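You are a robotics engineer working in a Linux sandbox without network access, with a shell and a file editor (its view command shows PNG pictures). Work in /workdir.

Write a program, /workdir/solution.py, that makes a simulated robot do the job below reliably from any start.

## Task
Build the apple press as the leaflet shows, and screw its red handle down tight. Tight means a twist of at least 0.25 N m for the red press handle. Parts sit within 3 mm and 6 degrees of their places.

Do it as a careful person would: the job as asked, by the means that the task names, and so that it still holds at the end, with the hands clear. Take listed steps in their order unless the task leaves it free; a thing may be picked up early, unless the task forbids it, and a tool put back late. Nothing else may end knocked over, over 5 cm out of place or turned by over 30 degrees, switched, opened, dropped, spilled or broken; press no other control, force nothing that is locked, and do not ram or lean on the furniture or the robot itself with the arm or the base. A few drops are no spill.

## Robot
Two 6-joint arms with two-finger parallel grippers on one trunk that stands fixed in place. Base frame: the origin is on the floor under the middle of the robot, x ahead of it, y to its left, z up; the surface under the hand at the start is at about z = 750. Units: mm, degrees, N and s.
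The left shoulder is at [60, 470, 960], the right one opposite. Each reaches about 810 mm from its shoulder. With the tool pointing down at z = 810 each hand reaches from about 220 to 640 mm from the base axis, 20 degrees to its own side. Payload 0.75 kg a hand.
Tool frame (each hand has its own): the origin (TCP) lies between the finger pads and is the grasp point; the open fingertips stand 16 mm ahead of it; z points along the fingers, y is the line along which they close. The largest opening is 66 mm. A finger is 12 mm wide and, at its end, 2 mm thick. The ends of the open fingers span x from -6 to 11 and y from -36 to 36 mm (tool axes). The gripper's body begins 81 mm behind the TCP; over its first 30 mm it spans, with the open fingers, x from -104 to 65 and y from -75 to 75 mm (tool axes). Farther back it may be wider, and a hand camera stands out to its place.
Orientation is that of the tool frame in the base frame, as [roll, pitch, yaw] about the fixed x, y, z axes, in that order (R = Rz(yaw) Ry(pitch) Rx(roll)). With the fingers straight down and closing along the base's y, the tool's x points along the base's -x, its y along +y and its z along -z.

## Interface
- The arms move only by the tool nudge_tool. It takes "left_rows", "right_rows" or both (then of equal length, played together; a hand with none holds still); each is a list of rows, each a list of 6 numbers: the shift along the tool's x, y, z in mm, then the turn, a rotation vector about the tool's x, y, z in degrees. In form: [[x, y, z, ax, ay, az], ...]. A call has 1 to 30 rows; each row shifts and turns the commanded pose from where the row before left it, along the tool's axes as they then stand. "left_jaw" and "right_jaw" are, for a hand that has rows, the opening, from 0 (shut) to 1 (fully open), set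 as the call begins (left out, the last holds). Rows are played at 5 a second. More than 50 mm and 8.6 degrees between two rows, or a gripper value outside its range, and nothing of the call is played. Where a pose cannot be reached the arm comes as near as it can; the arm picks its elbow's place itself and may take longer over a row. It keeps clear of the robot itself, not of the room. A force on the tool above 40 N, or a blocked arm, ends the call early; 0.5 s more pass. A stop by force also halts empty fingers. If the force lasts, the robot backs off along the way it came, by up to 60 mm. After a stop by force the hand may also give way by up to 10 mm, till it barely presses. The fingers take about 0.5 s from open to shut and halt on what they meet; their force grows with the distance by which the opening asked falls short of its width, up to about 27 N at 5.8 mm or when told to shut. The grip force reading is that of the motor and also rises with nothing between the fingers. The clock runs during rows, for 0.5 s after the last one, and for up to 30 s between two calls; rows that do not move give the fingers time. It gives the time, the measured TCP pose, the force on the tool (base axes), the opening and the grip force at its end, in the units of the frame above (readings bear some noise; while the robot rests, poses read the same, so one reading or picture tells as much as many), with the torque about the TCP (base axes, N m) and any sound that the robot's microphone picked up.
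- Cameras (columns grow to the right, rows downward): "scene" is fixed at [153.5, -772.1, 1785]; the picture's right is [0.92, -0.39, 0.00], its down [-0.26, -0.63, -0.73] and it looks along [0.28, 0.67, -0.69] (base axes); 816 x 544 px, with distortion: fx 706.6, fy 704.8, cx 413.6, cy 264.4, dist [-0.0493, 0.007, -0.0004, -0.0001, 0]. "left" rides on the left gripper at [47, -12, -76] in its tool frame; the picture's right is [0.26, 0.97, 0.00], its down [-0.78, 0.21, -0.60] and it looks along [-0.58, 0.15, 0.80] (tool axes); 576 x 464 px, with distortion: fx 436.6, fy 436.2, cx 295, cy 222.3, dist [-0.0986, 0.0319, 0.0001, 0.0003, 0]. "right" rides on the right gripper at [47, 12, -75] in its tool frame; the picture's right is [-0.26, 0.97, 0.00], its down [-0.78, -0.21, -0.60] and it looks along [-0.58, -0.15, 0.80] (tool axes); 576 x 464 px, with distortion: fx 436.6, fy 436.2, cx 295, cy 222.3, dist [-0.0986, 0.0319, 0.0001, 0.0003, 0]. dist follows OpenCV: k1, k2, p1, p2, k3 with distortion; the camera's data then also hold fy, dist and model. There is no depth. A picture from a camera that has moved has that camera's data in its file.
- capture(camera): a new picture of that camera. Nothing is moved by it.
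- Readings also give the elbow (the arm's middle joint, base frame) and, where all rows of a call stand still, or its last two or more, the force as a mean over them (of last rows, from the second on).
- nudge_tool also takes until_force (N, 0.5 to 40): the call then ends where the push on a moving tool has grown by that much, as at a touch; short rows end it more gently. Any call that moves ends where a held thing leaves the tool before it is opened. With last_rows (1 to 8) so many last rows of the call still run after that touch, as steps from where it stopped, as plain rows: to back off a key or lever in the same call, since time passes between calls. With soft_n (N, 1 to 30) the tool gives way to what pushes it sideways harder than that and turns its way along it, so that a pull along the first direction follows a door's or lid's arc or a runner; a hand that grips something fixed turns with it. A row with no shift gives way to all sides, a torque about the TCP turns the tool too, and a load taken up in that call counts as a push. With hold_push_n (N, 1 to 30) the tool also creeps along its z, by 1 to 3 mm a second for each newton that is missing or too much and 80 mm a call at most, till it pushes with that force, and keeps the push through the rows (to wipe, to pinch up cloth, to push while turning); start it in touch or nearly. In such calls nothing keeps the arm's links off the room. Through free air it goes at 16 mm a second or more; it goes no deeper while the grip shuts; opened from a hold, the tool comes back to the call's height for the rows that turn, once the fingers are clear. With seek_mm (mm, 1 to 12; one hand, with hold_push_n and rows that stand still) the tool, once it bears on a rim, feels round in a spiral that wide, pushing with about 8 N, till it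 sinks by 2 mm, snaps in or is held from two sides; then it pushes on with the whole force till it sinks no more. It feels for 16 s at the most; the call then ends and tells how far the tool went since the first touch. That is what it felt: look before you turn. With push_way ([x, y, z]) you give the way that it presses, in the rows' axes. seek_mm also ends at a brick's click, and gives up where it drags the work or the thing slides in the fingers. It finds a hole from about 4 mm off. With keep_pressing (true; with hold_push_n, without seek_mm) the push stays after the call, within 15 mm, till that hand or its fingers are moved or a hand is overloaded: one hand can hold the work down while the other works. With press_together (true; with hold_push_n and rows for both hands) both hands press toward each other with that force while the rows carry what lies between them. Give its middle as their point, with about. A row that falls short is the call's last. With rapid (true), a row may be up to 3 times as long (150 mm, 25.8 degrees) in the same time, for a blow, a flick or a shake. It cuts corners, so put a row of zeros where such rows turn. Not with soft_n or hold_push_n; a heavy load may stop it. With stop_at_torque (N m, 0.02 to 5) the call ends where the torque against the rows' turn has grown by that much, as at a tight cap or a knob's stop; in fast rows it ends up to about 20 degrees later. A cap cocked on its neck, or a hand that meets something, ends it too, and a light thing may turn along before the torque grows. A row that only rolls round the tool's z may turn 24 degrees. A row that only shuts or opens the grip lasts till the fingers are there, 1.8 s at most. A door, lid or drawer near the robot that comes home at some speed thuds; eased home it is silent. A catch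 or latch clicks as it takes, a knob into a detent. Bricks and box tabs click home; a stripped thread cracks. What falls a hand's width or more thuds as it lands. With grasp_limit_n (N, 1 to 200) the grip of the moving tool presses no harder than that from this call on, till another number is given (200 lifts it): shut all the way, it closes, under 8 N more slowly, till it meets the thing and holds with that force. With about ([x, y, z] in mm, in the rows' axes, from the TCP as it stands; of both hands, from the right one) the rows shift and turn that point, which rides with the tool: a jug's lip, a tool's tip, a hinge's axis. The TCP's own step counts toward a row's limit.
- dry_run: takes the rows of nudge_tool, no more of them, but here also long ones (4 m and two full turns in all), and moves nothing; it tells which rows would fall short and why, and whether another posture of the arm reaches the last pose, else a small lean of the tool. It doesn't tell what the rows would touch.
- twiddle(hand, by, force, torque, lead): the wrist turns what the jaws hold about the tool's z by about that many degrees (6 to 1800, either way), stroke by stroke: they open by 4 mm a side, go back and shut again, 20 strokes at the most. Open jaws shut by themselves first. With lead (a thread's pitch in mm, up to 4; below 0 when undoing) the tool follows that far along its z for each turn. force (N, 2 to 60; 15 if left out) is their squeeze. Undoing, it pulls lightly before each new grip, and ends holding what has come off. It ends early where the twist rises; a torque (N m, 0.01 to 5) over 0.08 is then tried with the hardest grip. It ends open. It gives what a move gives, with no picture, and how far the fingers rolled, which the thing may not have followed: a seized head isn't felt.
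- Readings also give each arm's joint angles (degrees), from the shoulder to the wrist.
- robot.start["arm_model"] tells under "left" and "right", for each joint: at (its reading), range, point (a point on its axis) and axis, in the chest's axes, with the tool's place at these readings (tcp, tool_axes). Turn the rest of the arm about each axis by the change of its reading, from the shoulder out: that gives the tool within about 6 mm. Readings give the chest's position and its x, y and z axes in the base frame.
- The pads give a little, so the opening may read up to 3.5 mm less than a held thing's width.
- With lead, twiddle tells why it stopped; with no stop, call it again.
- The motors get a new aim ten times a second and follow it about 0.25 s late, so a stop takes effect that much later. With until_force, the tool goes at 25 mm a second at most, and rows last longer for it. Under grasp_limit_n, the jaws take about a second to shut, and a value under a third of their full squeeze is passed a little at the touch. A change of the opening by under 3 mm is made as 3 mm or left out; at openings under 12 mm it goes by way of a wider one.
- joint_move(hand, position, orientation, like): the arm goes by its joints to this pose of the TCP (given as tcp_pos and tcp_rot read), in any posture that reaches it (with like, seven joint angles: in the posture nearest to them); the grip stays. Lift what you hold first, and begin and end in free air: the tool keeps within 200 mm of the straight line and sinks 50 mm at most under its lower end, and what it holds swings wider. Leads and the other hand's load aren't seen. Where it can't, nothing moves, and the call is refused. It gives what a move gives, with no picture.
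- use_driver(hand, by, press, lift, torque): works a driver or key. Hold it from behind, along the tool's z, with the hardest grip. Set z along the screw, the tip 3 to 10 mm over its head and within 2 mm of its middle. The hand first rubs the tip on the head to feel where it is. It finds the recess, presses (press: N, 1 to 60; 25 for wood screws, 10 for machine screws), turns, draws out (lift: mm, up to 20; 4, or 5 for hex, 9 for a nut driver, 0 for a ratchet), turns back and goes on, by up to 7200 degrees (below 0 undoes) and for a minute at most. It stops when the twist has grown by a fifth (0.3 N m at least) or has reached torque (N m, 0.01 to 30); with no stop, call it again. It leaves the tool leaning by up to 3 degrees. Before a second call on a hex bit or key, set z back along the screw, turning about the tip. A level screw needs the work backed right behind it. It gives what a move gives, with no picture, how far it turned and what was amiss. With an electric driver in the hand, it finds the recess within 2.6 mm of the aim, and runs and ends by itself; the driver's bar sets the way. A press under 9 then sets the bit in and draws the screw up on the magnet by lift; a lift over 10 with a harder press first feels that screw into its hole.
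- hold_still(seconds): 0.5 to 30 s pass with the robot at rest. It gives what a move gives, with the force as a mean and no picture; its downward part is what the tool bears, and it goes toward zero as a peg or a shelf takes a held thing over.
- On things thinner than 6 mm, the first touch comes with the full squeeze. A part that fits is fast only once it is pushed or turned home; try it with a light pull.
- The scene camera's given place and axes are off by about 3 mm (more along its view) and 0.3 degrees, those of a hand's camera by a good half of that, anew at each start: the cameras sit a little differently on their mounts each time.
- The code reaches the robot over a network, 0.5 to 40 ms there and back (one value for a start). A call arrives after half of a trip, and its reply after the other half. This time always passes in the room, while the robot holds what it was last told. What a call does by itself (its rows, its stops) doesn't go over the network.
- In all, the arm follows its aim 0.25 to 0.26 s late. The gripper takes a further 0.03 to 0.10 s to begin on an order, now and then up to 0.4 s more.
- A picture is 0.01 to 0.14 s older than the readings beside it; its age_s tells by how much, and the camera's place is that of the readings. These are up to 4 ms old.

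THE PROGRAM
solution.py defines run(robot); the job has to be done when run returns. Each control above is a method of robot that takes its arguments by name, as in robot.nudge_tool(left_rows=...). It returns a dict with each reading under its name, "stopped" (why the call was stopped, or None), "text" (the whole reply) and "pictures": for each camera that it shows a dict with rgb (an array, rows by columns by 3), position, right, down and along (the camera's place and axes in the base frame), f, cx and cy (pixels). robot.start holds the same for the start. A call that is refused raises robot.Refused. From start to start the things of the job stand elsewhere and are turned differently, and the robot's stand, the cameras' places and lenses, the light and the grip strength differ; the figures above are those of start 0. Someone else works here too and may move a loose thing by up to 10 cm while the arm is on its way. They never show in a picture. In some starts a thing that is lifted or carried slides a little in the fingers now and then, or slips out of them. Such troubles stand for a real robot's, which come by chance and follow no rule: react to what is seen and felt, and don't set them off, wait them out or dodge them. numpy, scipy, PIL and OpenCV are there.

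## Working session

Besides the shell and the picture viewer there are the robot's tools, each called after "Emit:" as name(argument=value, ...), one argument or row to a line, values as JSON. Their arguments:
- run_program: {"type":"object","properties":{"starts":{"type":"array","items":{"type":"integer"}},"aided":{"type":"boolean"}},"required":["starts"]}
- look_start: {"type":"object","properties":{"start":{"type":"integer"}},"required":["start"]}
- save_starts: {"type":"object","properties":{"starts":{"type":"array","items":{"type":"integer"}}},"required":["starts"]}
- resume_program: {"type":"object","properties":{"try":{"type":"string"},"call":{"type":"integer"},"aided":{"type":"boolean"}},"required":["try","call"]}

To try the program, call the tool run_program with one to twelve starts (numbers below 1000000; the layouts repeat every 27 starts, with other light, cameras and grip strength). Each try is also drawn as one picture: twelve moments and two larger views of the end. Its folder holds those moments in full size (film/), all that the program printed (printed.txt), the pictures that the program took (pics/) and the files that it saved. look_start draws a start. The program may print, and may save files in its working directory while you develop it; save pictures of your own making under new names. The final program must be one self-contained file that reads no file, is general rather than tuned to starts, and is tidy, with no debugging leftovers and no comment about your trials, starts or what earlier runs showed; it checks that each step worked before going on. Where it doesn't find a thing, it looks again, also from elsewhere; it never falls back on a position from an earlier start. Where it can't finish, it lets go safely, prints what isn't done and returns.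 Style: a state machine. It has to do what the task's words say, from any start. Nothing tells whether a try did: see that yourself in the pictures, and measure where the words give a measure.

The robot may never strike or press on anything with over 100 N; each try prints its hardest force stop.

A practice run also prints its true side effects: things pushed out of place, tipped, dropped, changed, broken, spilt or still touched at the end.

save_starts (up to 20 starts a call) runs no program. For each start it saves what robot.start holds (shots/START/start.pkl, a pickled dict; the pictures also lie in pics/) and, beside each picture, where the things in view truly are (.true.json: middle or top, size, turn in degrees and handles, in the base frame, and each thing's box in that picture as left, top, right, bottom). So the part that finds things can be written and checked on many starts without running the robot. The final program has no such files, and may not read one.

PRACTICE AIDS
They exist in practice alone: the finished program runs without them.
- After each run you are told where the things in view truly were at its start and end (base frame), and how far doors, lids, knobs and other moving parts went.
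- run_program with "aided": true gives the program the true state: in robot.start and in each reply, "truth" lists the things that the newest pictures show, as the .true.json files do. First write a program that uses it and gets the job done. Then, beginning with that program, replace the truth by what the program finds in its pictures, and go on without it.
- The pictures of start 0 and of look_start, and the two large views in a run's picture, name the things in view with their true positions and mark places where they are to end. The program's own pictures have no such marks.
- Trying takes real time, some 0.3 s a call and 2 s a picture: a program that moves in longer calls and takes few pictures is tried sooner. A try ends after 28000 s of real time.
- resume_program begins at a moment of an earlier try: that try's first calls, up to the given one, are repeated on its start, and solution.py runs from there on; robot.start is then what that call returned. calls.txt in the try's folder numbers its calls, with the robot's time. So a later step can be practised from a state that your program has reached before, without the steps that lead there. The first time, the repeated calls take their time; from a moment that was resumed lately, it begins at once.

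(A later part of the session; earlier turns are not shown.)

```bash
cd /workdir && cat src/c_vision.py src/d_kinematics.py src/e_belief.py
```

```text
# ---------------------------------------------------------------- fitting shapes to pictures

class Picture:
    """A camera picture, its edges, and its projection (points in the camera's frame)."""
    BINS = 12

    def __init__(self, data):
        self.rgb = np.ascontiguousarray(data['rgb'])
        self.height, self.width = self.rgb.shape[:2]
        self.focal = np.array([data['f'], data.get('fy', data['f'])])
        self.centre = np.array([data['cx'], data['cy']])
        self.dist = np.array(data.get('dist', np.zeros(5)), float)
        axes = np.array([data['right'], data['down'], data['along']], float).T
        self.told = pose(data['position'], Rotation.from_matrix(axes).as_matrix())
        self.smooth = cv2.GaussianBlur(self.rgb.astype(np.float32), (0, 0), 0.9)
        self.gx = cv2.Sobel(self.smooth, cv2.CV_32F, 1, 0, scale=1 / 8)
        self.gy = cv2.Sobel(self.smooth, cv2.CV_32F, 0, 1, scale=1 / 8)
        xx, yy, xy = (self.gx ** 2).mean(2), (self.gy ** 2).mean(2), (self.gx * self.gy).mean(2)
        strength = np.sqrt((xx + yy + np.hypot(xx - yy, 2 * xy)) / 2)
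        angle = np.arctan2(2 * xy, xx - yy) / 2
        self.cast = np.zeros(2)
        self.faint = max(0.7, 2.3 * float(np.median(strength)))
        nx, ny = 64 * strength * np.cos(angle), 64 * strength * np.sin(angle)
        edges = cv2.Canny(nx.astype(np.int16), ny.astype(np.int16), 64 * self.faint,
                          64 * 1.7 * self.faint, L2gradient=True) > 0
        self.gaps = np.empty((self.BINS, self.height, self.width), np.uint8)
        for b in range(self.BINS):
            alike = edges & (np.abs(wrap(angle / RAD - b * 180 / self.BINS, 180)) < 17)
            gap = cv2.distanceTransform((~alike).astype(np.uint8), cv2.DIST_L2, 5)
            self.gaps[b] = np.minimum(gap * 4, 255)

    def project(self, points):
        x, y = (points[..., :2] / np.maximum(points[..., 2:], 1.0)).T
        k1, k2, p1, p2, k3 = self.dist
        r2 = np.minimum(x * x + y * y, 1.5)
        gain = 1 + r2 * (k1 + r2 * (k2 + r2 * k3))
        u = x * gain + 2 * p1 * x * y + p2 * (r2 + 2 * x * x)
        v = y * gain + 2 * p2 * x * y + p1 * (r2 + 2 * y * y)
        return np.array([u, v]).T * self.focal + self.centre

    def rays(self, pixels):
        K = np.array([[self.focal[0], 0, self.centre[0]], [0, self.focal[1], self.centre[1]], [0, 0, 1]])
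        flat = cv2.undistortPoints(np.array(pixels, float).reshape(-1, 1, 2), K, self.dist)[:, 0]
        return np.c_[flat, np.ones(len(flat))]

    def inside(self, pixels, margin=3):
        return ((pixels >= margin) & (pixels < np.array([self.width, self.height]) - margin - 1)).all(-1)

    def hues(self):
        """log(red / green) and log(green / blue), less the camera's colour cast."""
        return -np.diff(np.log(self.smooth + 8), axis=2) - self.cast

    def paint(self, colour, known=()):
        """A map of where the picture has this colour, without the known bodies."""
        a, b = np.moveaxis(self.hues(), 2, 0)
        mask = ((a > colour[0]) & (a < colour[1]) & (b > colour[2]) & (b < colour[3])).astype(np.float32)
        for shape, T, _ in known:
            for corners in shape.solids:
                corners = apply(T, corners)
                if corners[:, 2].min() > 15:
                    cv2.fillConvexPoly(mask, cv2.convexHull(self.project(corners).round().astype(np.int32)), 0)
        return cv2.GaussianBlur(mask, (0, 0), 1.0)

    def share(self, paint, points):
        """For each row of points, the share of them that shows the paint."""
        pixels = self.project(points.reshape(-1, 3))
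        seen = self.inside(pixels) & (points[..., 2].ravel() > 15)
        u, v = np.where(seen, pixels.T + 0.5, 0).astype(int)
        return (paint[v, u] * seen).reshape(points.shape[:-1]).mean(axis=-1)

    @staticmethod
    def sample(image, pixels):
        pixels = pixels.astype(np.float32)
        return cv2.remap(image, pixels[..., 0], pixels[..., 1], cv2.INTER_LINEAR,
                         borderMode=cv2.BORDER_REPLICATE)


class Contour:
    """The visible edges of a shape at the pose T in a picture, and how they move with the pose."""

    def __init__(self, picture, shape, T, others=()):
        eye = inv(T)[:3, 3]
        points, tangents = shape.outline(eye)
        seen = apply(T, points)
        keep = (seen[:, 2] > 15) & picture.inside(picture.project(seen))
        for other, place, grow in [(shape, T, -0.25)] + list(others):
            if keep.any():
                back = inv(place)
                keep[keep] = ~other.hides(back[:3, 3], apply(back, seen[keep]), grow)
        self.picture, self.points, self.tangents = picture, points[keep], tangents[keep]
        self.place(T)
        long = self.length > 0.25 * picture.focal[0] / apply(T, self.points)[:, 2]
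        self.points, self.tangents = self.points[long], self.tangents[long]
        self.place(T)

    def __len__(self):
        return len(self.points)

    def place(self, T):
        project, seen = self.picture.project, apply(T, self.points)
        self.pixels = project(seen)
        along = project(seen + self.tangents @ T[:3, :3].T) - self.pixels
        self.length = norm(along, axis=1)
        self.normals = unit(along)[:, ::-1] * [1, -1]
        self.motion = np.empty((len(seen), 2, 6))
        for k, axis in enumerate(np.eye(3)):
            for column, step in ((k, axis), (k + 3, np.cross(axis, self.points) * RAD)):
                self.motion[:, :, column] = 20 * (project(seen + 0.05 * step @ T[:3, :3].T) - self.pixels)
        self.across = np.einsum('ni,nik->nk', self.normals, self.motion)

    def match(self, twists, scale):
        """For each twist of the pose, the share of the contour that lies on a like edge."""
        picture = self.picture
        some = slice(None, None, 1 + len(self) // 220)
        bins = np.round(np.arctan2(self.normals[some, 1], self.normals[some, 0]) / np.pi * picture.BINS)
        at = self.pixels[some, :, None] + self.motion[some] @ twists.T + 0.5
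        u = np.clip(at[:, 0], 0, picture.width - 1).astype(int)
        v = np.clip(at[:, 1], 0, picture.height - 1).astype(int)
        gaps = picture.gaps[bins.astype(int)[:, None] % picture.BINS, v, u]
        return np.exp(-0.5 * (np.arange(256) / 4 / scale) ** 2)[gaps].mean(axis=0)

    def offsets(self, scale):
        """The way to the likeliest edge along each normal (pixels), and its weight."""
        steps = np.arange(-np.ceil(2.5 * scale) - 1, np.ceil(2.5 * scale) + 1.1, 0.5)
        along = self.normals[:, None, ::-1] * [1, -1]
        at = self.pixels[:, None] + steps[:, None] * self.normals[:, None]
        slope = 0
        for aside in (-1.5, 0, 1.5):
            gx, gy = (Picture.sample(g, at + aside * along) for g in (self.picture.gx, self.picture.gy))
            slope = slope + (gx * self.normals[:, None, :1] + gy * self.normals[:, None, 1:]) / 3
        power = np.sqrt((slope ** 2).mean(axis=2))
        left, mid, right = power[:, :-2], power[:, 1:-1], power[:, 2:]
        peak = (mid >= left) & (mid > right)
        where = steps[1:-1] + 0.25 * (right - left) / np.maximum(2 * mid - left - right, 1e-6) * peak
        clear = mid ** 3 / (mid ** 3 + (1.1 * self.picture.faint) ** 3)
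        weight = peak * clear * np.exp(-0.5 * (where / scale) ** 2)
        best = (weight * mid ** 0.3).argmax(axis=1)
        rows = np.arange(len(self))
        return where[rows, best], weight[rows, best]


class Fit:
    """A shape's pose in a picture, refined from a guess under a normal prior about T0."""
    NOISE = 0.5

    def __init__(self, picture, shape, T0, prior, others, guess, scales=(2.5, 1.8, 1.2, 1.0, 1.0)):
        self.T, self.score, self.merit, self.count = guess, 0.0, -1.0, 0
        self.contour = contour = Contour(picture, shape, guess, others)
        if len(contour) < 8:
            return
        stiffness = inv(prior)
        for scale in scales:
            offset, weight = contour.offsets(scale)
            weighted = contour.across.T * weight / self.NOISE ** 2 / max(1.0, weight.sum() / 40)
            self.information, pull = weighted @ contour.across, weighted @ offset
            off = twist(inv(T0) @ self.T)
            step = np.linalg.solve(self.information + stiffness, pull - stiffness @ off)
            self.T = self.T @ small(step)
            contour.place(self.T)
        self.off = twist(inv(T0) @ self.T)
        self.surprise = self.off @ stiffness @ self.off
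        self.weight = contour.offsets(1.0)[1]
        self.score, self.count = self.weight.mean(), len(contour)
        self.merit = self.score - 0.004 * self.surprise


def search(picture, shape, T0, prior, others, rng):
    """The best fit within the prior: annealed sampling on the edge map, then refinement."""
    contour = Contour(picture, shape, T0, others)
    if len(contour) < 8:
        return Fit(picture, shape, T0, prior, others, T0)
    root, stiffness = np.linalg.cholesky(prior), inv(prior)
    metric = contour.across.T @ contour.across / len(contour)
    extents = np.sqrt(np.maximum(np.linalg.eigvalsh(root.T @ metric @ root), 0))
    scale = 1.5
    while np.prod(np.maximum(1, 2.2 * extents / scale)) > 2500:
        scale *= 1.25
    twists = 1.2 * rng.standard_normal((5000, 6)) @ root.T
    twists[0] = 0
    while True:
        merit = contour.match(twists, scale) - 0.004 * ((twists @ stiffness) * twists).sum(axis=1)
        ranked, best = twists[np.argsort(-merit)[:400]], []
        while len(ranked) and len(best) < 12:
            best.append(ranked[0])
            apart = ranked - ranked[0]
            ranked = ranked[((apart @ metric) * apart).sum(axis=1) > (0.8 * scale) ** 2]
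        if scale < 1.2:
            break
        jitter = np.linalg.cholesky(inv(stiffness + metric / (0.45 * scale) ** 2))
        twists = np.repeat(best, 130, axis=0)
        twists += rng.standard_normal(twists.shape) @ jitter.T * (np.arange(len(twists)) % 130 > 0)[:, None]
        scale /= 1.4
    fits = [Fit(picture, shape, T0, prior, others, T0 @ small(d)) for d in best[:4]]
    first = max(fits, key=lambda fit: fit.merit)
    return Fit(picture, shape, T0, prior, others, first.T, (1.5, 1.0, 1.0))


def scan(picture, view, kind, rests, area, paint, others, rng):
    """Looks for a part all over an area of the room (view: room to camera), lying as in rests.

    Gives (merit, pose in the room) of the best places, best first.
    """
    step = float(np.clip(kind.shape.radius / 12, 3, 8))
    grid = np.stack(np.meshgrid(np.arange(*area[:2], step), np.arange(*area[2:], step), [0.0]), -1).reshape(-1, 3)
    shares = np.array([picture.share(paint, apply(view, grid[:, None] + apply(rest, kind.core))) for rest in rests])
    around = np.stack(np.meshgrid(*[np.arange(-24, 24.1, 2.0)] * 2, [0.0]), -1).reshape(-1, 3)
    seeds = []
    while len(seeds) < 240 and shares.max() > 0.3:
        r, g = np.unravel_index(shares.argmax(), shares.shape)
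        shares[r, np.abs(grid - grid[g]).max(axis=1) < 36] = 0
        W = pose(grid[g]) @ rests[r]
        contour = Contour(picture, kind.shape, view @ W, others)
        if len(contour) >= 12:
            scale = max(1.5, 2 * picture.focal[0] / (view @ W)[2, 3])
            merits = (contour.match(np.c_[around @ W[:3, :3], 0 * around], scale)
                      + 0.5 * picture.share(paint, apply(view, around[:, None] + apply(W, kind.core))))
            seeds.append((merits.max(), pose(around[merits.argmax()]) @ W))
    found = []
    for _, W in sorted(seeds, key=lambda seed: -seed[0])[:6]:
        level = adjoint(pose(R=W[:3, :3].T))
        prior = level @ np.diag(np.square([4, 4, 1.5, 1, 1, 6])) @ level.T
        fit = search(picture, kind.shape, view @ W, prior, others, rng)
        found.append((fit.score + 0.5 * picture.share(paint, apply(fit.T, kind.core)), inv(view) @ fit.T))
    return sorted(found, key=lambda place: -place[0])


# ---------------------------------------------------------------- how the arms are built

SHOULDERS = {'left': np.array([60.0, 470.0, 960.0]), 'right': np.array([60.0, -470.0, 960.0])}
SIGNS = {'left': np.array([-1, 1, 1, -1, 1, -1]), 'right': np.ones(6)}
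AXES = 'zyyzyz'
LINKS = [(0, 0, 0), (0, 0, 0), (60, 0, 300), (0, 0, 300), (0, 0, 0), (0, 0, 0)]
HAND = 200.0
LOWEST = np.array([-110.0, -90, 24, -175, -105, -175])
HIGHEST = np.array([110.0, 70, 172, 175, 126, 175])
WIDEST = 66.0
MASSES = [(1, (20, 0, 200), 0.8), (2, (0, 0, 130), 0.35), (3, (0, 0, -50), 0.4),
          (4, (0, 0, 45), 0.12), (5, (-25, 0, -100), 0.6)]


def frames(side, q):
    """The frames of the six links at the joint angles q; the last is the tool's."""
    T, links = pose(SHOULDERS[side]), []
    for j, (axis, link) in enumerate(zip(AXES, LINKS)):
        T = T @ pose(link) @ turn(axis, q[..., j])
        links.append(T)
    links[-1] = T @ shift(z=HAND)
    return np.stack(links, axis=-3)


def tool_at(side, q):
    return frames(side, q)[..., 5, :, :]


def joints_for(side, T, flip):
    """The joint angles for tool poses T with the wrist bent down or, with flip, up; NaN if too far."""
    wrist = T[..., :3, 3] - HAND * T[..., :3, 2] - SHOULDERS[side]
    upper, fore, kink = np.hypot(60, 300), 300.0, np.arctan2(60, 300)
    bend = ((wrist ** 2).sum(axis=-1) - upper ** 2 - fore ** 2) / (2 * upper * fore)
    bend = np.arccos(np.where(np.abs(bend) < 1, bend, np.nan))
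    lean = (np.arctan2(np.hypot(wrist[..., 0], wrist[..., 1]), wrist[..., 2])
            - np.arctan2(fore * np.sin(bend), upper + fore * np.cos(bend)))
    waist = np.arctan2(wrist[..., 1], wrist[..., 0])
    M = turn('y', -(lean + bend) / RAD) @ turn('z', -waist / RAD) @ T
    s = np.where(flip, -1, 1)
    angles = (waist, lean - kink, bend + kink, np.arctan2(s * M[..., 1, 2], s * M[..., 0, 2]),
              s * np.arccos(np.clip(M[..., 2, 2], -1, 1)), np.arctan2(s * M[..., 2, 1], -s * M[..., 2, 0]))
    return np.stack(np.broadcast_arrays(*angles), axis=-1) / RAD


def joints_like(side, T, like):
    """The joint angles for T that go on from the posture like, even past a joint's stop."""
    return like + wrap(joints_for(side, T, like[..., 4] < 0) - like)


def slack(q):
    """Degrees left to the nearest joint stop or straight joint; below 0 where q is out of reach."""
    room, bend = np.minimum(q - LOWEST, HIGHEST - q).min(axis=-1), np.abs(q[..., 4])
    motor_inward = np.clip((-np.cos(q[..., 5] * RAD) * np.sign(q[..., 4]) - 0.7) / 0.18, 0, 1)
    return np.nan_to_num(np.minimum(room, np.minimum(bend - 6, 128 - 40 * motor_inward - bend)), nan=-90.0)


def jacobian(links):
    """The tool's twist in its own frame for one degree of each joint."""
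    back = inv(links[5])
    return np.array([adjoint(back @ T)[:, 3 + 'xyz'.index(axis)] for T, axis in zip(links, AXES)]).T


def gravity_torques(links, loads):
    """N m on each joint from loads (link, point, kg)."""
    torques = np.zeros(6)
    axes = np.array([T[:3, 'xyz'.index(axis)] for T, axis in zip(links, AXES)])
    for link, point, mass in loads:
        levers = (apply(links[link], point) - links[:, :3, 3]) / 1000
        torques[:link + 1] += (axes * np.cross(levers, -9.81 * mass * UP)).sum(axis=1)[:link + 1]
    return torques


def finger_section(x0, x1, thick, z, sign):
    return np.array([[x0, 0, z], [x1, 0, z], [x1, sign * thick, z], [x0, sign * thick, z]], float)


def finger_shape(sign):
    """One finger as a camera sees it, its inner face at y = 0."""
    tip, neck, root, foot = (finger_section(*s, sign) for s in
                             ((0, 10, 2, 15), (-9, 24, 28, -48), (-24, 35, 36, -58), (-28, 33, 36, -81)))
    shape = Shape(3).solid(tip, neck).solid(neck, root, foot)
    return shape.line(tip[0], tip[1]).line(tip[0], neck[0]).line(tip[2], neck[2])


def finger_skin(sign):
    """Points all over one finger and its pad."""
    sections = np.array([[-6, 11, 3, 16], [-6, 13, 8.5, 0], [-10, 24, 28, -48], [-24, 35, 36, -58]])
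    skin = Shape()
    for z in (16, 11, 6, 0, -8, -16, -26, -37, -48, -58, -70):
        corners = finger_section(*[np.interp(-z, -sections[:, 3], s) for s in sections.T[:3]], z, sign)
        skin.step = 10 - z / 8
        skin.edge(corners, UP).loop(corners)
    return skin.points


FINGERS = {sign: finger_shape(sign) for sign in (1, -1)}
FINGER_SKINS = {sign: finger_skin(sign) for sign in (1, -1)}
LINK_SHAPES = {
    1: Shape().solid(box(-40, 40, -45, 45, -130, 110)).solid(box(-25, 25, -25, 25, 110, 270))
    .solid(box(-25, 90, -45, 45, 260, 335)),
    2: Shape().solid(box(-30, 30, -40, 40, 0, 325)),
    5: Shape().solid(box(-36, 36, -76, 76, -112, -81)).solid(box(-32, 32, -36, 36, -240, -112))
    .solid(box(30, 66, -28, 28, -100, -64)).solid(box(-112, -30, -25, 25, -155, -88))}
BALLS = {
    1: [(20, 0, z, 60) for z in (150, 230, 300)],
    2: [(0, 0, z, 48) for z in range(0, 301, 50)],
    5: [(x, y, -98 - 6 * (abs(y) < 20), 24) for x in (-22, 0, 22) for y in (-60, -36, -12, 12, 36, 60)]
    + [(0, 0, z, 45) for z in (-135, -170)] + [(52, y, -82, 24) for y in (-12, 12)]
    + [(-88, 0, -116, 36), (-75, 0, -140, 32), (-48, 0, -130, 26)]}
MOUNTS = {'left': small([47.0, -12.4, -75.3, -31.16, -23.98, 72.39]),
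          'right': small([47.3, 12.3, -74.9, -25.69, -33.39, 100.77])}


# ---------------------------------------------------------------- what is known of the world

class Belief:
    """A Kalman filter over the arms' hidden errors and the poses of cameras and things."""

    def __init__(self):
        self.P, self.nodes = np.zeros((0, 0)), []

    def add(self, node, spread):
        n = len(self.P)
        self.P = np.pad(self.P, (0, len(spread)))
        self.P[n:, n:] = np.diag(np.square(spread))
        self.nodes.append(node)
        return np.arange(n, len(self.P))

    def fade(self, rows, keep, spread):
        """Some errors keep a share of their values and take on new ones of this spread."""
        self.P[rows] *= np.reshape(keep, (-1, 1))
        self.P[:, rows] *= keep
        self.P[rows, rows] += np.square(spread)

    def relative(self, node, to):
        """The pose of node in the frame of another, and how it depends on the errors."""
        T = inv(to.pose()) @ node.pose()
        return T, node.sensitivity() - adjoint(inv(T)) @ to.sensitivity()

    def spread(self, node, to):
        H = self.relative(node, to)[1]
        return H @ self.P @ H.T

    def learn(self, H, prior, fit):
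        gain = self.P @ H.T @ inv(prior)
        self.P -= gain @ (prior - inv(inv(prior) + fit.information)) @ gain.T
        self.P = (self.P + self.P.T) / 2
        change = gain @ fit.off
        for node in self.nodes:
            node.correct(change[node.rows])


class Thing:
    """A part or a camera. Its pose T is given in its parent: a thing, an arm or, if None, the room."""

    def __init__(self, belief, name):
        self.belief, self.name, self.kind = belief, name, KINDS.get(name)
        self.parent, self.T, self.seated = None, None, False
        self.rows = belief.add(self, np.zeros(6))

    def put(self, parent, T, spread, frame=np.eye(4)):
        self.parent, self.T = parent, T
        self.belief.fade(self.rows, 0.0, 0.0)
        self.loosen(spread, frame)

    def lose(self):
        """Forgets the pose; gives the place where the thing was last believed to be."""
        at = self.pose()[:3, 3]
        self.parent = self.T = None
        return at

    def loosen(self, spread, frame=np.eye(4)):
        """Adds to the doubt about the pose; spread is meant in a frame that is given in the thing's own."""
        root = adjoint(frame) * spread
        self.belief.P[np.ix_(self.rows, self.rows)] += root @ root.T

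    def pose(self):
        return self.T if self.parent is None else self.parent.pose() @ self.T

    def sensitivity(self):
        if self.parent is None:
            H = np.zeros((6, len(self.belief.P)))
        else:
            H = adjoint(inv(self.T)) @ self.parent.sensitivity()
        H[:, self.rows] += np.eye(6)
        return H

    def correct(self, change):
        if self.T is not None:
            self.T = self.T @ small(change)
```

```bash
cd /workdir && cat src/f_arm.py src/h_find.py
```

```text
# ---------------------------------------------------------------- moving an arm

class Trouble(Exception):
    """A step did not work; the text says why."""


class Lag:
    """How far each joint comes to rest beyond its aim: sag and friction, kept up to date by the readings."""
    SAG = np.array([0, 0.165, 0.11, 0.6, 0.55, 0.6])
    FRICTION, DRAG = np.array([0.13, 0.1, 0.05, 0.2, 0.15, 0.15]), np.array([0, 0.105, 0.085, 0, 0, 0])
    STIFFNESS = np.array([0.75, 4.6, 4.0, 0.18, 0.65, 0.18])
    SCATTER = np.array([0.06, 0.11, 0.14, 0.1, 0.12, 0.1])

    def __init__(self):
        self.trim = np.zeros((6, 2))
        self.P = self.SCATTER[:, None, None] ** 2 * np.diag([4.0, 1.0])

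    def at(self, own, load, ways):
        """The lag under the torques of the arm's own weight and of a load, for joints that move these ways."""
        friction = self.FRICTION + self.DRAG * np.abs(own + load) + self.trim[:, 1]
        return self.SAG * own + load / self.STIFFNESS + self.trim[:, 0] - ways * friction

    def learn(self, missed, ways, moved):
        drift = np.minimum(0.5 + np.abs(moved) / 8, 3)
        self.P += self.SCATTER[:, None, None] ** 2 * drift[:, None, None] * np.diag([1.0, 0.03])
        if np.abs(missed).max() < 1.5:
            H = np.c_[np.abs(ways), -ways]
            PH = (self.P @ H[..., None])[..., 0]
            gain = PH / ((PH * H).sum(axis=1) + self.SCATTER ** 2)[:, None]
            self.trim += gain * missed[:, None]
            self.P -= gain[:, :, None] * PH[:, None]


class Arm:
    """One arm. The true joint angles are the read ones plus errors that the belief estimates."""
    OFFSET, FLEX = (0.7, 0.7, 0.9, 1.6, 1.3, 4.0), (0.01, 0.03, 0.06, 0.3, 0.3, 0.5)
    PLAY, WOBBLE = (0.01, 0.01, 0.01, 0.04, 0.04, 0.12), (0.02, 0.03, 0.025, 0.08, 0.07, 0.08)
    STILL = np.array([0.05, 0.12, 0.09, 0.12, 0.11, 0.2])
    HEAVY = 8.4

    def __init__(self, side, robot, belief, on_reply):
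        self.side, self.robot, self.belief, self.on_reply = side, robot, belief, on_reply
        self.rows = belief.add(self, np.r_[self.OFFSET, self.FLEX, self.PLAY, self.WOBBLE])
        self.errors = np.zeros((4, 6))
        self.errors[1, 3:], self.errors[2, 5] = (0.25, 0.15, 0.3), 0.1
        self.camera = Thing(belief, side)
        self.camera.put(self, MOUNTS[side], (1.5, 1.2, 1.5, 0.18, 0.18, 0.18))
        self.held = self.read = self.order = None
        self.lag, self.strained = Lag(), False
        self.take(robot.start)

    def take(self, reply):
        """Takes in a reading; the tool's pose sharpens the rounded joint angles."""
        side = self.side
        q = np.delete(reply[side + '_joint angles'], 2) * SIGNS[side]
        tool = pose(reply[side + '_tcp_pos'], Rotation.from_euler('xyz', reply[side + '_tcp_rot'], True).as_matrix())
        links = frames(side, q)
        J, weights = jacobian(links), np.array([100.0] * 3 + [625.0] * 3)
        q = q + np.linalg.solve(J.T * weights @ J + 625 * np.eye(6), J.T * weights @ twist(inv(links[5]) @ tool))
        if self.read is not None:
            keep = np.exp(-np.abs(q - self.read) / 4)
            self.errors[3] *= keep
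            self.belief.fade(self.rows[18:], keep, np.sqrt(1 - keep ** 2) * self.WOBBLE)
        self.read, self.opening = q, reply[side + '_gripper_width']
        self.torque = np.array(reply[side + '_wrist_torque'])
        self.causes = self.causes_at(q)
        self.correct(np.zeros(24))

    def torques(self, q):
        """The joints' torques from the arm's own weight, and those from what it holds."""
        links = frames(self.side, q)
        load = [] if self.held is None else [(5, apply(self.held.T, self.held.kind.core.mean(axis=0)), self.held.kind.kg)]
        return gravity_torques(links, MASSES), gravity_torques(links, load)

    def causes_at(self, q):
        torques = sum(self.torques(q))
        return np.array([np.ones(6), torques - [0, 6, 3.3, 0, 0, 0], np.tanh(torques / 0.03), np.ones(6)])

    def correct(self, change):
        self.errors += change.reshape(4, 6)
        self.q = self.read + (self.errors * self.causes).sum(axis=0)
        self.links = frames(self.side, self.q)

    def doubt(self):
        """Allows for the arm having shifted in its joints."""
        self.belief.fade(self.rows[18:], np.ones(6), np.full(6, 0.3))

    def pose(self):
        return self.links[5]

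    def sensitivity(self):
        H = np.zeros((6, len(self.belief.P)))
        H[:, self.rows] = np.tile(jacobian(self.links), 4) * self.causes.ravel()
        return H

    def bodies(self, q=None, opening=None):
        """The arm as (shape, pose) pairs, fingers first."""
        links = self.links if q is None else frames(self.side, q)
        half = (self.opening if opening is None else opening) / 2
        return ([(shape, links[5] @ shift(y=sign * half)) for sign, shape in FINGERS.items()]
                + [(shape, links[k]) for k, shape in LINK_SHAPES.items()])

    def slack(self, q):
        return slack(q - self.errors[0] * [1, 1, 0, 1, 0, 1])

    def orders(self, path):
        """The aims that lead along a path of true joint angles, and each joint's last way."""
        at, order, ways, orders = self.read, None if self.strained else self.order, np.zeros(6), []
        for q in path:
            errors = self.errors * self.causes_at(q)
            q = q - errors[:3].sum(axis=0) - errors[3] * np.exp(-np.abs(q - self.q) / 4)
            moves = np.abs(q - at) > self.STILL
            ways = np.where(moves, np.sign(q - at), ways)
            aim = q - self.lag.at(*self.torques(q), ways)
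            order, at = aim if order is None else np.where(moves, aim, order), np.where(moves, q, at)
            orders.append(order)
        return orders, ways

    def call(self, control, order, ways, **arguments):
        """Calls a control that ends at this aim. ways is None if the hand may then bear on something."""
        before = self.read
        reply = getattr(self.robot, control)(**arguments)
        self.on_reply(reply)
        self.order, self.strained = None if reply['stopped'] else order, ways is None
        if ways is not None and not reply['stopped']:
            self.lag.learn(self.read - order - self.lag.at(*self.torques(self.read), ways), ways, self.read - before)
        return reply['stopped']

    def swing(self, goal):
        """Goes by the joints through free air. Stretched out, the shoulder has strength for short legs only."""
        legs = np.linspace(self.q, goal, int(abs(goal[1] - self.q[1]) / 4) + 2)
        heavy = [sum(self.torques(q))[1] > self.HEAVY for q in legs] + [True]
        for k in range(1, len(legs)):
            stopped = (heavy[k] or heavy[k + 1]) and self.leg(legs[k])
            if stopped:
                raise Trouble(f'the {self.side} arm was stopped: {stopped}')

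    def leg(self, q, splits=2):
        """One joint move; in halves if the robot finds no way."""
        orders, ways = self.orders([q])
        order = np.clip(orders[0], LOWEST - 8 * (LOWEST > 0) + 0.5, HIGHEST - 0.5)
        T = tool_at(self.side, order)
        angles = Rotation.from_matrix(T[:3, :3]).as_euler('xyz', degrees=True)
        try:
            return self.call('joint_move', order, ways, hand=self.side, position=T[:3, 3].tolist(),
                             orientation=angles.tolist(), like=np.insert(order * SIGNS[self.side], 2, 0).tolist())
        except self.robot.Refused:
            if not splits:
                raise
            return self.leg(0.55 * self.q + 0.45 * q, splits - 1) or self.leg(q, splits - 1)

    def play(self, orders, ways=None, **options):
        """Sends aims as rows, with more between those that lie far apart, 30 to a call."""
        aims, orders = np.array([self.order, *orders]), []
        for a, b in zip(aims, aims[1:]):
            way = twist(inv(tool_at(self.side, a)) @ tool_at(self.side, b))
            orders += list(np.linspace(a, b, int(max(norm(way[:3]) / 40, norm(way[3:]) / 7.5)) + 2)[1:])
        for first in range(0, len(orders), 30):
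            part = orders[first:first + 30]
            tools = tool_at(self.side, np.array([self.order] + part))
            options[self.side + '_rows'] = [twist(inv(A) @ B).tolist() for A, B in zip(tools, tools[1:])]
            stopped = self.call('nudge_tool', part[-1], ways if first + 30 >= len(orders) else None, **options)
            if stopped:
                return stopped
        return None

    def anchor(self):
        """After a stop the motors' aim is unknown; this sets it to where the arm is."""
        if self.order is None:
            self.leg(self.q)
        if self.order is None:
            raise Trouble(f'the {self.side} arm is blocked')

    def glide(self, *targets, step=10.0, push=0.0, free=True, **options):
        """Takes the tool along straight lines, then presses down with push newtons; free: it touches nothing."""
        self.anchor()
        path, start = [self.q], self.pose()
        for target in targets:
            way = twist(inv(start) @ target)
            n = int(max(norm(way[:3]) / step, norm(way[3:]) / min(step, 7.0))) + 1
            for k in range(1, n + 1):
                path.append(joints_like(self.side, blend(start, target, k / n), path[-1]))
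            start = target
        if self.slack(np.array(path[1:])).min() < -4:
            raise Trouble(f'the {self.side} arm cannot follow a straight line here')
        orders, ways = self.orders(path[1:])
        if push:
            links = frames(self.side, path[-1])
            torques = jacobian(links)[:3].T @ -links[5][2, :3] * push / RAD / 1000
            orders += [orders[-1] + share * torques / Lag.STIFFNESS for share in (0.5, 1)]
        return self.play(orders + orders[-1:], ways if free and not push else None, **options)

    def miss(self, target, point=(0, 0, 0)):
        """How far a point of the tool is from where it would be at target; height and turns count less."""
        off = apply(self.pose(), point) - apply(target, point)
        return max(norm(off[:2]), abs(off[2]) / 2, norm(twist(inv(target) @ self.pose())[3:]))

    def settle(self, *targets, within, point=(0, 0, 0)):
        """Glides through free air and corrects till the tool is within so many mm of the last target."""
        for attempt in range(5):
            if self.miss(targets[-1], point) < within * (1 + attempt / 8):
                return
            stopped = self.glide(*targets)
            if stopped:
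                raise Trouble(f'the {self.side} arm was stopped: {stopped}')
            targets = targets[-1:]

    def roll(self, frame, start, end, **options):
        """Rolls the tool about the z axis of a frame; gives the twist (N m) that it then bears against the roll."""
        stopped = self.glide(*[frame @ turn('z', a) for a in np.linspace(start, end, 5)[1:]], free=False, **options)
        return np.inf if stopped else -self.torque @ self.pose()[:3, 2]

    def jaws(self, opening):
        self.anchor()
        strained = self.strained
        self.play([self.order] * 2, **{self.side + '_jaw': min(opening / WIDEST, 1.0)})
        self.strained = strained or not opening


# ---------------------------------------------------------------- finding things

ROOM = np.array([220.0, 820, -480, 800])
SCAN_TURNS = {'mat': [0], 'stand': range(0, 90, 10), 'full rack': range(0, 180, 6), 'floor': (0, 10, 20),
              'handle': range(0, 180, 15)}
TOPPLED = {'stave': [turn('y', 90), turn('x', 90)], 'piston': [turn('y', 111.8)], 'washer': [turn('y', 90)],
           'handle': [turn('x', 90), turn('y', 173)], 'pan': [turn('x', 180)], 'floor': [turn('x', 164)]}
LIKE_TURNS = {'pan': range(0, 360, 4), 'floor': (0, 30, 60)}


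class Finder:
    """Finds things whose place is not known, and how they lie."""

    def __init__(self, bench):
        self.bench = bench

    def area(self, near=None, reach=130.0):
        """The part of the table in which to look: all of it till the mat is known, then round the mat and near."""
        area = ROOM
        if self.bench.mat.T is not None:
            corners = apply(self.bench.mat.pose(), self.bench.mat.kind.shape.corners)[:, :2]
            area = np.c_[corners.min(axis=0) - (40, 120), corners.max(axis=0) + 120].ravel()
        if near is None:
            return area
        return np.clip(np.repeat(near[:2], 2) + reach * np.array([-1, 1, -1, 1]), area[[0, 0, 2, 2]] - [0, -9] * 2,
                       area[[1, 1, 3, 3]] - [9, 0] * 2)

    def flat(self, W):
        """Whether a thing at this pose stands upright at the level of the mat."""
        return tilt_of(W) < 3 and abs(W[2, 3] - self.bench.top.T[2, 3]) < 7

    def rests(self, thing, name, toppled):
        """The ways in which a thing may lie, as poses over the room's origin."""
        ways = [turn('z', yaw) for yaw in SCAN_TURNS.get(name, [0])]
        for way in TOPPLED.get(name, []) if toppled else []:
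            way = shift(z=-apply(way, thing.kind.shape.corners)[:, 2].min()) @ way
            ways += [turn('z', yaw) @ way for yaw in range(0, 180 if name in ('stave', 'washer') else 360, 12)]
        rests = [self.bench.top.pose() @ way for way in ways]
        if thing.T is not None and not self.flat(thing.pose()):
            rests.append(shift(*-thing.pose()[:2, 3]) @ thing.pose())
        return rests

    def spot(self, picture, camera, thing, area, toppled=False, least=0.95):
        """Scans an area of a picture for a thing, and takes in its pose if it is there."""
        bench, view = self.bench, inv(camera.pose())
        name = 'full rack' if thing is bench.rack else thing.name
        kind = KINDS[name]
        others = bench.covers(view, [thing])
        paint = picture.paint(kind.colour, [body for body in others if body[0].radius < 400])
        found = []
        for merit, W in scan(picture, view, kind, self.rests(thing, name, toppled), area, paint, others, bench.rng)[:3]:
            if merit > 0.62 and not any(best > merit + 0.3 for best, _, _ in found):
                fit, flat = self.settle(picture, view, kind, W, others)
                fit = self.orient(picture, kind, fit, LIKE_TURNS.get(name, ()), others)
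                if fit.count >= 16:
                    found.append((fit.score + 0.5 * picture.share(paint, apply(fit.T, kind.core)), fit, flat))
        merit, fit, flat = max(found, key=lambda place: place[0], default=(0, None, None))
        if merit < least:
            return False
        T = inv(bench.top.pose()) @ camera.pose() @ fit.T
        if flat and self.flat(camera.pose() @ fit.T):
            thing.put(bench.top, shift(*T[:2, 3]) @ turn('z', yaw_of(T)), (20, 20, 0.25, 0.2, 0.2, 8))
        else:
            thing.put(bench.top, T, (20, 20, 5, 5, 5, 8))
        if name == 'full rack':
            self.fill_rack()
        bench.adopt(picture, camera, thing, fit)
        return True

    def review(self, picture, camera, near, but):
        """Checks the loose parts round a place; True if one of them is found to have been moved."""
        moved = False
        for part in self.bench.parts:
            if part is not but and part.parent in (self.bench.top, self.bench.mat):
                was = part.pose()[:3, 3]
                if norm((was - near)[:2]) < 170 + part.kind.shape.radius and not self.bench.measure(picture, camera, part).good:
                    self.spot(picture, camera, part, self.area(was), least=1.15)
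                    moved = moved or norm(part.pose()[:3, 3] - was) > 6
        return moved

    def tour(self, near=None):
        """Pictures of the table, each with its camera: of a likely place, then of all, then of piece by piece."""
        bench = self.bench
        area = self.area()
        spots = [np.array([x, y, TABLE]) for x in np.arange(area[0] + 80, area[1] - 60, 150)
                 for y in np.arange(area[2] + 130, area[3] - 60, 160)]
        if near is not None:
            near = np.r_[near[:2], TABLE]
            spots = [near] + sorted(spots + [near], key=lambda spot: norm(spot - near))
        for k, spot in enumerate(spots):
            if k == (near is not None):
                for rank in range(2):
                    for arm in bench.arms:
                        bench.park(arm, rank)
                    yield bench.shoot(bench.scene), bench.scene
            camera = bench.overlook(spot)
            if camera:
                yield bench.look(camera), camera

    def fill_rack(self):
        for stave, hole in zip(self.bench.staves, HOLES):
            stave.put(self.bench.rack, hole, IN_SLOT)

    def leanings(self, kind, W):
        """The ways in which a part near W may hang over the mat's edge."""
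        mat = self.bench.mat
        if mat.T is None or not kind.holds:
            return
        T, size = inv(mat.pose()) @ W, mat.kind.shape.corners.max(axis=0)
        for axis in (0, 1):
            out = np.eye(3)[axis] * np.sign(T[axis, 3])
            if T[:3, 3] @ out > size[axis] - 22:
                for tilt in (0, 7, 14, 22, 32, 44):
                    L = small(np.r_[0, 0, 0, tilt * np.cross(UP, out)]) @ (turn('z', yaw_of(T)) if tilt_of(T) < 50 else pose(R=T[:3, :3]))
                    yield mat.pose() @ shift(*T[:2, 3], -MAT - apply(L, kind.shape.corners)[:, 2].min()) @ L

    def settle(self, picture, view, kind, W, others):
        """The best fit of a thing found near W, and whether it stands flat on the mat."""
        def attempt(V, spread):
            return search(picture, kind.shape, view @ V, np.diag(np.square(spread)), others, self.bench.rng)

        best, flat, mat = attempt(W, (3, 3, 1.5, 0.6, 0.6, 6) if self.flat(W) else (3, 3, 3, 4, 4, 4)), True, self.bench.mat
        eye, seen = inv(view)[:3, 3], apply(W, kind.shape.middle)
        for V in self.leanings(kind, W):
            middle = apply(V, kind.shape.middle)
            V = pose(eye + (seen - eye) * (middle[2] - eye[2]) / (seen[2] - eye[2]) - middle) @ V
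            if tilt_of(V) < 50 and unit(eye - middle) @ V[:3, 2] < 0.2:
                continue
            fit = attempt(V, (4, 4, 2, 4, 4, 8))
            sunk = -mat.kind.shape.distance(apply(inv(view @ mat.pose()) @ fit.T, kind.shape.corners)).min()
            if fit.count >= 16 and fit.merit - 0.03 * max(0, sunk - 1.5) > best.merit + 0.05 * flat:
                best, flat = fit, False
        return best, flat

    @staticmethod
    def orient(picture, kind, fit, turns, others):
        """Of the turns that leave a part looking much the same, the one that fits best."""
        def support(degrees):
            contour = Contour(picture, kind.shape, fit.T @ turn('z', degrees), others)
            return (contour.offsets(2.0)[1] - 0.5).sum() if len(contour) else -np.inf

        if not turns or fit.count < 16:
            return fit
        T = fit.T @ turn('z', max(turns, key=support))
        return Fit(picture, kind.shape, T, np.diag(np.square([2, 2, 1, 0.5, 0.5, 4])), others, T)
```

```bash
cd /workdir && cat src/g_bench.py
```

```text
# ---------------------------------------------------------------- the bench: looking and keeping clear

PARTS = ['pan', 'floor'] + ['stave'] * 12 + ['hoop', 'piston', 'washer', 'handle']
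PARKS = [np.array([waist, -64, 156, 0, 38, 0.0]) for waist in (0, -65, 65)]
PLATFORM = Shape().solid(box(-400, 208, -620, 620, 600, 838))
for x, y, _ in SHOULDERS.values():
    PLATFORM.solid(circle(78, 800, 8) + (x, y, 0), circle(78, 925, 8) + (x, y, 0))
TABLE_TOP = Shape().solid(box(200, 1100, -900, 900, -200, 0))
LEAFLET = Shape().solid(box(190, 500, -600, 130, -MAT, 0), box(290, 500, -600, 130, 280, 281))
MARGIN = 20.0
IN_SLOT = (0.4, 0.4, 0.4, 1.0, 0.8, 1.2)


class Bench:
    """The arms, cameras and things, as far as they are known."""

    def __init__(self, robot):
        self.robot, self.belief, self.rng = robot, Belief(), np.random.default_rng(0)
        self.arms = [Arm(side, robot, self.belief, self.take) for side in ('left', 'right')]
        self.left, self.right = self.arms
        self.lenses = {name: Picture(data) for name, data in robot.start['pictures'].items()}
        self.casts = {name: np.zeros(2) for name in self.lenses}
        self.scene = Thing(self.belief, 'scene')
        self.scene.put(None, self.lenses['scene'].told, (3, 3, 5, 0.3, 0.3, 0.3))
        self.top, self.mat, self.stand, self.rack = (Thing(self.belief, name) for name in ('top', 'mat', 'stand', 'rack'))
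        self.top.put(None, shift(z=TABLE + MAT), (0, 0, 3, 0.05, 0.05, 0))
        self.parts = [Thing(self.belief, name) for name in PARTS]
        self.pan, self.floor, *self.staves, self.hoop, self.piston, self.washer, self.handle = self.parts

    def take(self, reply):
        for arm in self.arms:
            arm.take(reply)

    def other(self, arm):
        return self.right if arm is self.left else self.left

    def things(self, but=()):
        return [thing for thing in [self.mat, self.stand, self.rack] + self.parts
                if thing.T is not None and thing not in but]

    # ------------------------------------------------------------ looking

    def shoot(self, camera):
        """A picture, its colours balanced by the mat or, before that is found, by its brightest parts."""
        self.take(self.robot.hold_still(seconds=0.5))
        picture = Picture(self.robot.capture(camera=camera.name)['pictures'][camera.name])
        hues = picture.hues()
        if self.mat.T is None:
            light = picture.smooth.sum(axis=2)
            self.casts[camera.name] = np.median(hues[light >= np.percentile(light, 85)], axis=0)
        else:
            casts = hues.reshape(-1, 2)[::7] - MAT_HUE
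            casts = casts[norm(casts - self.casts[camera.name], axis=1) < 0.1]
            if len(casts) > hues.size / 14 * 0.15:
                self.casts[camera.name] = np.median(casts, axis=0)
        picture.cast = self.casts[camera.name]
        return picture

    def covers(self, view, but=(), bodies=None):
        """What may hide a thing, in the frame of a camera (view: room to camera)."""
        if bodies is None:
            bodies = self.left.bodies() + self.right.bodies()
        found = [(thing.kind.shape, view @ thing.pose(), 0.6) for thing in self.things(but)]
        for shape, T in bodies:
            if shape.distance(inv(view @ T)[None, :3, 3])[0] > 4:
                found.append((shape, view @ T, 1.2))
        return found

    def prior(self, camera, thing):
        """A thing's pose in a camera, its sensitivity and its spread, with a floor for the shapes' faults."""
        T, H = self.belief.relative(thing, camera)
        at = adjoint(inv(T)) @ adjoint(pose(apply(T, thing.kind.shape.middle)))
        floor = np.square(np.r_[np.array([0.5, 0.5, 2.0]) * max(0.25, norm(T[:3, 3]) / 1000), 0.25, 0.25, 0.1])
        slender = np.diag([0, 0, 0, 0, 0, 9.0 * (thing.name == 'stave')])
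        return T, H, H @ self.belief.P @ H.T + at @ np.diag(floor) @ at.T + slender

    def fit(self, picture, camera, thing):
        T, _, prior = self.prior(camera, thing)
        return search(picture, thing.kind.shape, T, prior, self.covers(inv(camera.pose()), [thing]), self.rng)

    def measure(self, picture, camera, thing, least=0.55, fewest=16):
        """Fits a thing where it is believed to be, and learns from a good fit."""
        fit = self.fit(picture, camera, thing)
        fit.good = fit.count >= fewest and fit.score >= least and fit.surprise < 40
        if fit.good:
            self.belief.learn(*self.prior(camera, thing)[1:], fit)
        return fit

    def adopt(self, picture, camera, thing, found):
        """Learns from a thing that has just been put where a fit found it."""
        T, H, prior = self.prior(camera, thing)
        fit = Fit(picture, thing.kind.shape, T, prior, self.covers(inv(camera.pose()), [thing]), found.T, (1.5, 1, 1))
        if fit.count:
            self.belief.learn(H, prior, fit)

    def look(self, camera):
        """Takes a picture and sets the camera's pose right by the fixed things in it."""
        picture = self.shoot(camera)
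        for mark in [part for part in (self.pan, self.floor) if part.seated] + [self.rack, self.stand]:
            if mark.T is not None and len(self.contour(picture, camera.pose(), mark)) > 70:
                fit = self.measure(picture, camera, mark, 0.62)
                if fit.score > 0.7 and not fit.good and camera.parent:
                    camera.parent.doubt()
                    self.measure(picture, camera, mark, 0.7)
        return picture

    def contour(self, lens, eye, thing, W=None, bodies=None):
        view = inv(eye)
        return Contour(lens, thing.kind.shape, view @ (thing.pose() if W is None else W),
                       self.covers(view, [thing], bodies))

    # ------------------------------------------------------------ keeping clear

    def obstacles(self, but=()):
        found = [(PLATFORM, np.eye(4))] + [(thing.kind.shape, shift(z=-1.5 * (thing is self.mat)) @ thing.pose())
                                           for thing in self.things(but)]
        if self.mat.T is None:
            return found + [(TABLE_TOP, shift(x=100, z=TABLE + MAT + SPINDLE))]
        return found + [(TABLE_TOP, shift(z=self.mat.pose()[2, 3] - MAT - 1.5)), (LEAFLET, self.mat.pose())]

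    @staticmethod
    def gaps(points, radii, obstacles, most=30.0):
        """For each row of balls, the least distance to the obstacles, up to most."""
        least = np.full(len(points), most)
        lows, highs = points - (radii + most)[:, None], points + (radii + most)[:, None]
        for shape, T in obstacles:
            corners = apply(T, shape.corners)
            low, high = corners.min(axis=0), corners.max(axis=0)
            rows = np.flatnonzero(((highs.max(axis=1) > low) & (lows.min(axis=1) < high)).all(axis=1))
            i, j = np.nonzero(((highs[rows] > low) & (lows[rows] < high)).all(axis=2))
            for first in range(0, len(i), 20000):
                a, b = rows[i[first:first + 20000]], j[first:first + 20000]
                np.minimum.at(least, a, shape.distance(apply(inv(T), points[a, b])) - radii[b])
        return least

    def clearance(self, arm, q, obstacles, opening=None, held=None, most=30.0):
        """The least distance of the arm, and of what it holds, from the obstacles at each posture."""
        links, half = frames(arm.side, q), (arm.opening if opening is None else opening) / 2
        skin = [points + (0, sign * half, 0) for sign, points in FINGER_SKINS.items()]
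        if held is not None:
            points = held.kind.shape.outline(np.array([900.0, 0, 0]))[0]
            skin.append(apply(held.T, points[::1 + len(points) // 120]))
        sets = [(5, np.pad(np.vstack(skin), ((0, 0), (0, 1))))] + [(k, np.array(b, float)) for k, b in BALLS.items()]
        points = np.concatenate([apply(links[:, k], balls[:, :3]) for k, balls in sets], axis=1)
        return self.gaps(points.astype(np.float32), np.concatenate([b[:, 3] for _, b in sets]), obstacles, most)

    def route(self, arm, goal, direct=True):
        """Postures to go through, straight by the joints from each to the next; None if there are none."""
        obstacles = self.obstacles([arm.held]) + self.other(arm).bodies()

        def room(q):
            return self.clearance(arm, q, obstacles, held=arm.held)

        def passable(a, b):
            sweep = np.abs(b - a) @ np.array([750, 750, 520, 240, 240, 140]) * RAD
            q = np.linspace(a, b, int(sweep / 24) + 3)
            p, gaps = tool_at(arm.side, q)[:, :3, 3], room(q)
            need = np.minimum(gaps[0] - 2 + 0.2 * norm(p - p[0], axis=1), gaps[-1] - 2 + 0.2 * norm(p - p[-1], axis=1))
            bulge = norm(p - np.linspace(p[0], p[-1], len(p)), axis=1).max()
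            return (gaps >= np.minimum(need, MARGIN)).all() and bulge < 170 and p[:, 2].min() > p[[0, -1], 2].min() - 35

        nodes, verdicts = [arm.q, goal], {} if direct else {(0, 1): False}
        for attempt in range(8):
            while True:
                steps = np.array(nodes)[:, None] - np.array(nodes)
                cost = norm(steps * [1.5, 1.5, 1.2, 0.4, 0.5, 0.25], axis=2) + 15
                for (a, b), verdict in verdicts.items():
                    cost[a, b] = cost[b, a] = cost[a, b] * (0.8 if verdict else 0)
                before, chain = dijkstra(cost, indices=0, return_predecessors=True)[1], [1]
                if before[1] < 0 or len(verdicts) > 40 * (attempt + 1):
                    break
                while chain[0] != 0:
                    chain.insert(0, before[chain[0]])
                for edge in (tuple(sorted(pair)) for pair in zip(chain, chain[1:])):
                    if edge not in verdicts:
                        verdicts[edge] = passable(nodes[edge[0]], nodes[edge[1]])
                    if not verdicts[edge]:
                        break
                else:
                    return [nodes[k] for k in chain[1:]]
            nodes += [q for q in self.detours(arm, goal, attempt) if arm.slack(q) > 0 and room(q[None])[0] > MARGIN]
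        return None

    def detours(self, arm, goal, attempt):
        """Postures that a route may go by: above and behind its ends, and drawn back between them."""
        for end in (arm.q, goal):
            T = tool_at(arm.side, end)
            if attempt == 0:
                ways = [shift(z=70) @ T, shift(z=150) @ T @ shift(z=-30), T @ shift(z=-70)]
            else:
                ways = [pose(self.rng.normal(0, 50, 3) + 80 * UP) @ T @ shift(z=-40) for _ in range(3)]
            yield from (joints_like(arm.side, way, end) for way in ways)
        for share in (0, 0.5, 1):
            q = arm.q + share * (goal - arm.q) + self.rng.normal(0, 8, 6) * min(attempt, 3)
            yield q + np.r_[0, (np.array([-30, 105]) - q[1:3]) * self.rng.uniform(0.4, 1), 0, 0, 0]

    def travel(self, arm, goal, ahead=()):
        """Takes an arm through free air to a posture; the other arm makes way, also for the postures ahead."""
        other = self.other(arm)
        if self.clearance(arm, np.array([goal, *ahead]), other.bodies(), WIDEST, arm.held).min() < MARGIN + 5:
            self.park(other)
        if np.abs(goal - arm.q).max() < 0.5:
            return
        for attempt in range(3):
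            route = self.route(arm, goal, direct=not attempt)
            if route is None and not self.parked(other):
                self.park(other)
                route = self.route(arm, goal)
            try:
                for q in route or ():
                    arm.swing(q)
            except self.robot.Refused:
                continue
            if route:
                return
        raise Trouble(f'no free way for the {arm.side} arm')

    def parked(self, arm):
        return arm.q[1] < -50

    def park(self, arm, rank=None):
        """Folds an arm up; with rank 0, 1, ... the way that leaves the scene camera its best, next best, ... view."""
        def hidden(q):
            spots = np.stack(np.meshgrid(np.arange(260, 720, 30), np.arange(-380, 720, 30), [TABLE]), -1).reshape(-1, 3)
            eye = self.scene.T[:3, 3]
            return np.any([shape.hides(apply(inv(T), eye), apply(inv(T), spots), 5) for shape, T in arm.bodies(q)], 0).sum()

        if rank is not None:
            self.travel(arm, sorted(PARKS, key=hidden)[rank])
        elif not self.parked(arm):
            goal = np.r_[np.clip(arm.q[0], -30, 30), -55, 145, arm.q[3:]]
            if self.clearance(arm, goal[None], self.obstacles([arm.held]), held=arm.held)[0] < 28 or abs(goal[4]) > 70:
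                goal = PARKS[0]
            self.travel(arm, goal)

    # ------------------------------------------------------------ where to look from

    def outlooks(self, arm, point, distances, downs, avoid=()):
        """Free postures in which a hand's camera faces a point, and what it costs to go to each."""
        around, down, roll = (a.ravel() + self.rng.uniform(-4, 4) for a in np.meshgrid(
            np.arange(0, 360, 15.0), downs, np.arange(0, 360, 30.0)))
        aims = pose(point) @ turn('z', around) @ turn('y', 90 + down) @ turn('z', roll)
        tools = np.concatenate([aims @ shift(z=-d) @ turn('x', 2.0) @ inv(arm.camera.T) for d in distances])
        q = np.concatenate([joints_for(arm.side, tools, flip) for flip in (False, True)])
        q = self.rng.permutation(q[(arm.slack(q) > 4) & (np.abs(q[:, 3]) < 120)])[:260]
        q = q[self.clearance(arm, q, self.obstacles() + list(avoid), WIDEST) > MARGIN + 6] if len(q) else q
        strain = [max(0, arm.torques(posture)[0][1] - arm.HEAVY) for posture in q]
        return q, norm((q - arm.q) * [1, 1, 1, 0.5, 0.5, 0.3], axis=1) ** 0.5 / 40 + 0.8 * np.array(strain)

    def viewpoint(self, arm, cases, distances, avoid=(), unlike=()):
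        """The posture from which a hand's camera tells most.

        cases are (thing, its pose, the other arm's bodies then); avoid are more bodies to keep
        clear of; unlike are earlier postures to differ from.
        """
        middle = np.mean([apply(W, thing.kind.shape.middle) for thing, W, _ in cases], axis=0)
        avoid = list(avoid) + [body for _, _, bodies in cases for body in bodies]
        q, costs = self.outlooks(arm, middle, distances, (22, 36, 50, 64, 78), avoid)
        if not len(q):
            return None
        if self.clearance(arm, arm.q[None], self.obstacles() + avoid, WIDEST)[0] > MARGIN + 6:
            q, costs = np.vstack([arm.q, q]), np.r_[0, costs]
        for earlier in unlike:
            costs += 2.5 * np.exp(-(norm(q[:, 3:] - earlier[3:], axis=1) / 90) ** 2)
            costs += 1.5 * np.exp(-(norm(tool_at(arm.side, q)[:, :3, 3] - tool_at(arm.side, earlier)[:3, 3], axis=1) / 110) ** 2)
        known = {thing: inv(self.belief.P[np.ix_(thing.rows, thing.rows)] * (thing.parent in self.arms) + np.eye(6) * 2)
                 for thing, _, _ in cases}
        order = np.argsort(costs + 0.4 * self.rng.random(len(q)) * (costs > 0))[:45]
        for k in order:
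            eye, fingers = tool_at(arm.side, q[k]) @ arm.camera.T, arm.bodies(q[k], WIDEST)[:2]
            for thing, W, bodies in cases:
                across = self.contour(self.lenses[arm.side], eye, thing, W, fingers + bodies).across
                information = across.T @ across / Fit.NOISE ** 2 / max(1.0, len(across) / 60)
                spread = np.diag(inv(information * (len(across) > 20) + known[thing]))
                costs[k] += np.log(spread @ [1, 1, 0.5, 0.4, 0.4, 0.4 * (thing.kind.period != ROUND)] + 0.15) / len(cases)
                costs[k] -= 0.4 * np.log(len(across) + 10) / len(cases)
        return q[order[costs[order].argmin()]]

    def view(self, arm, thing, distances, unlike=()):
        """Takes a hand's camera to a good view of a thing; False if it has none."""
        q = self.viewpoint(arm, [(thing, thing.pose(), [])], distances, unlike=unlike)
        if q is not None:
            self.visit(arm, q)
        return q is not None

    def nearer(self, point):
        return min(self.arms, key=lambda arm: norm(point - SHOULDERS[arm.side]))

    def overlook(self, point, distances=(280, 340)):
        """Takes the nearer hand's camera steeply over a point, and gives it; None if it cannot get there."""
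        arm = self.nearer(point)
        q, costs = self.outlooks(arm, point, distances, (56, 68, 80))
        if not len(q):
            return None
        if norm((self.other(arm).pose()[:3, 3] - point)[:2]) < 200:
            self.park(self.other(arm))
        self.visit(arm, q[(costs + 0.3 * self.rng.random(len(q))).argmin()])
        return arm.camera

    def visit(self, arm, q, opening=WIDEST, ahead=()):
        """Takes an empty hand to a posture; its jaws close before the way and open after it."""
        self.open(arm, min(opening, arm.opening))
        self.travel(arm, q, ahead)
        self.open(arm, opening)

    def open(self, arm, opening):
        if abs(arm.opening - opening) > 2:
            arm.jaws(opening)
```

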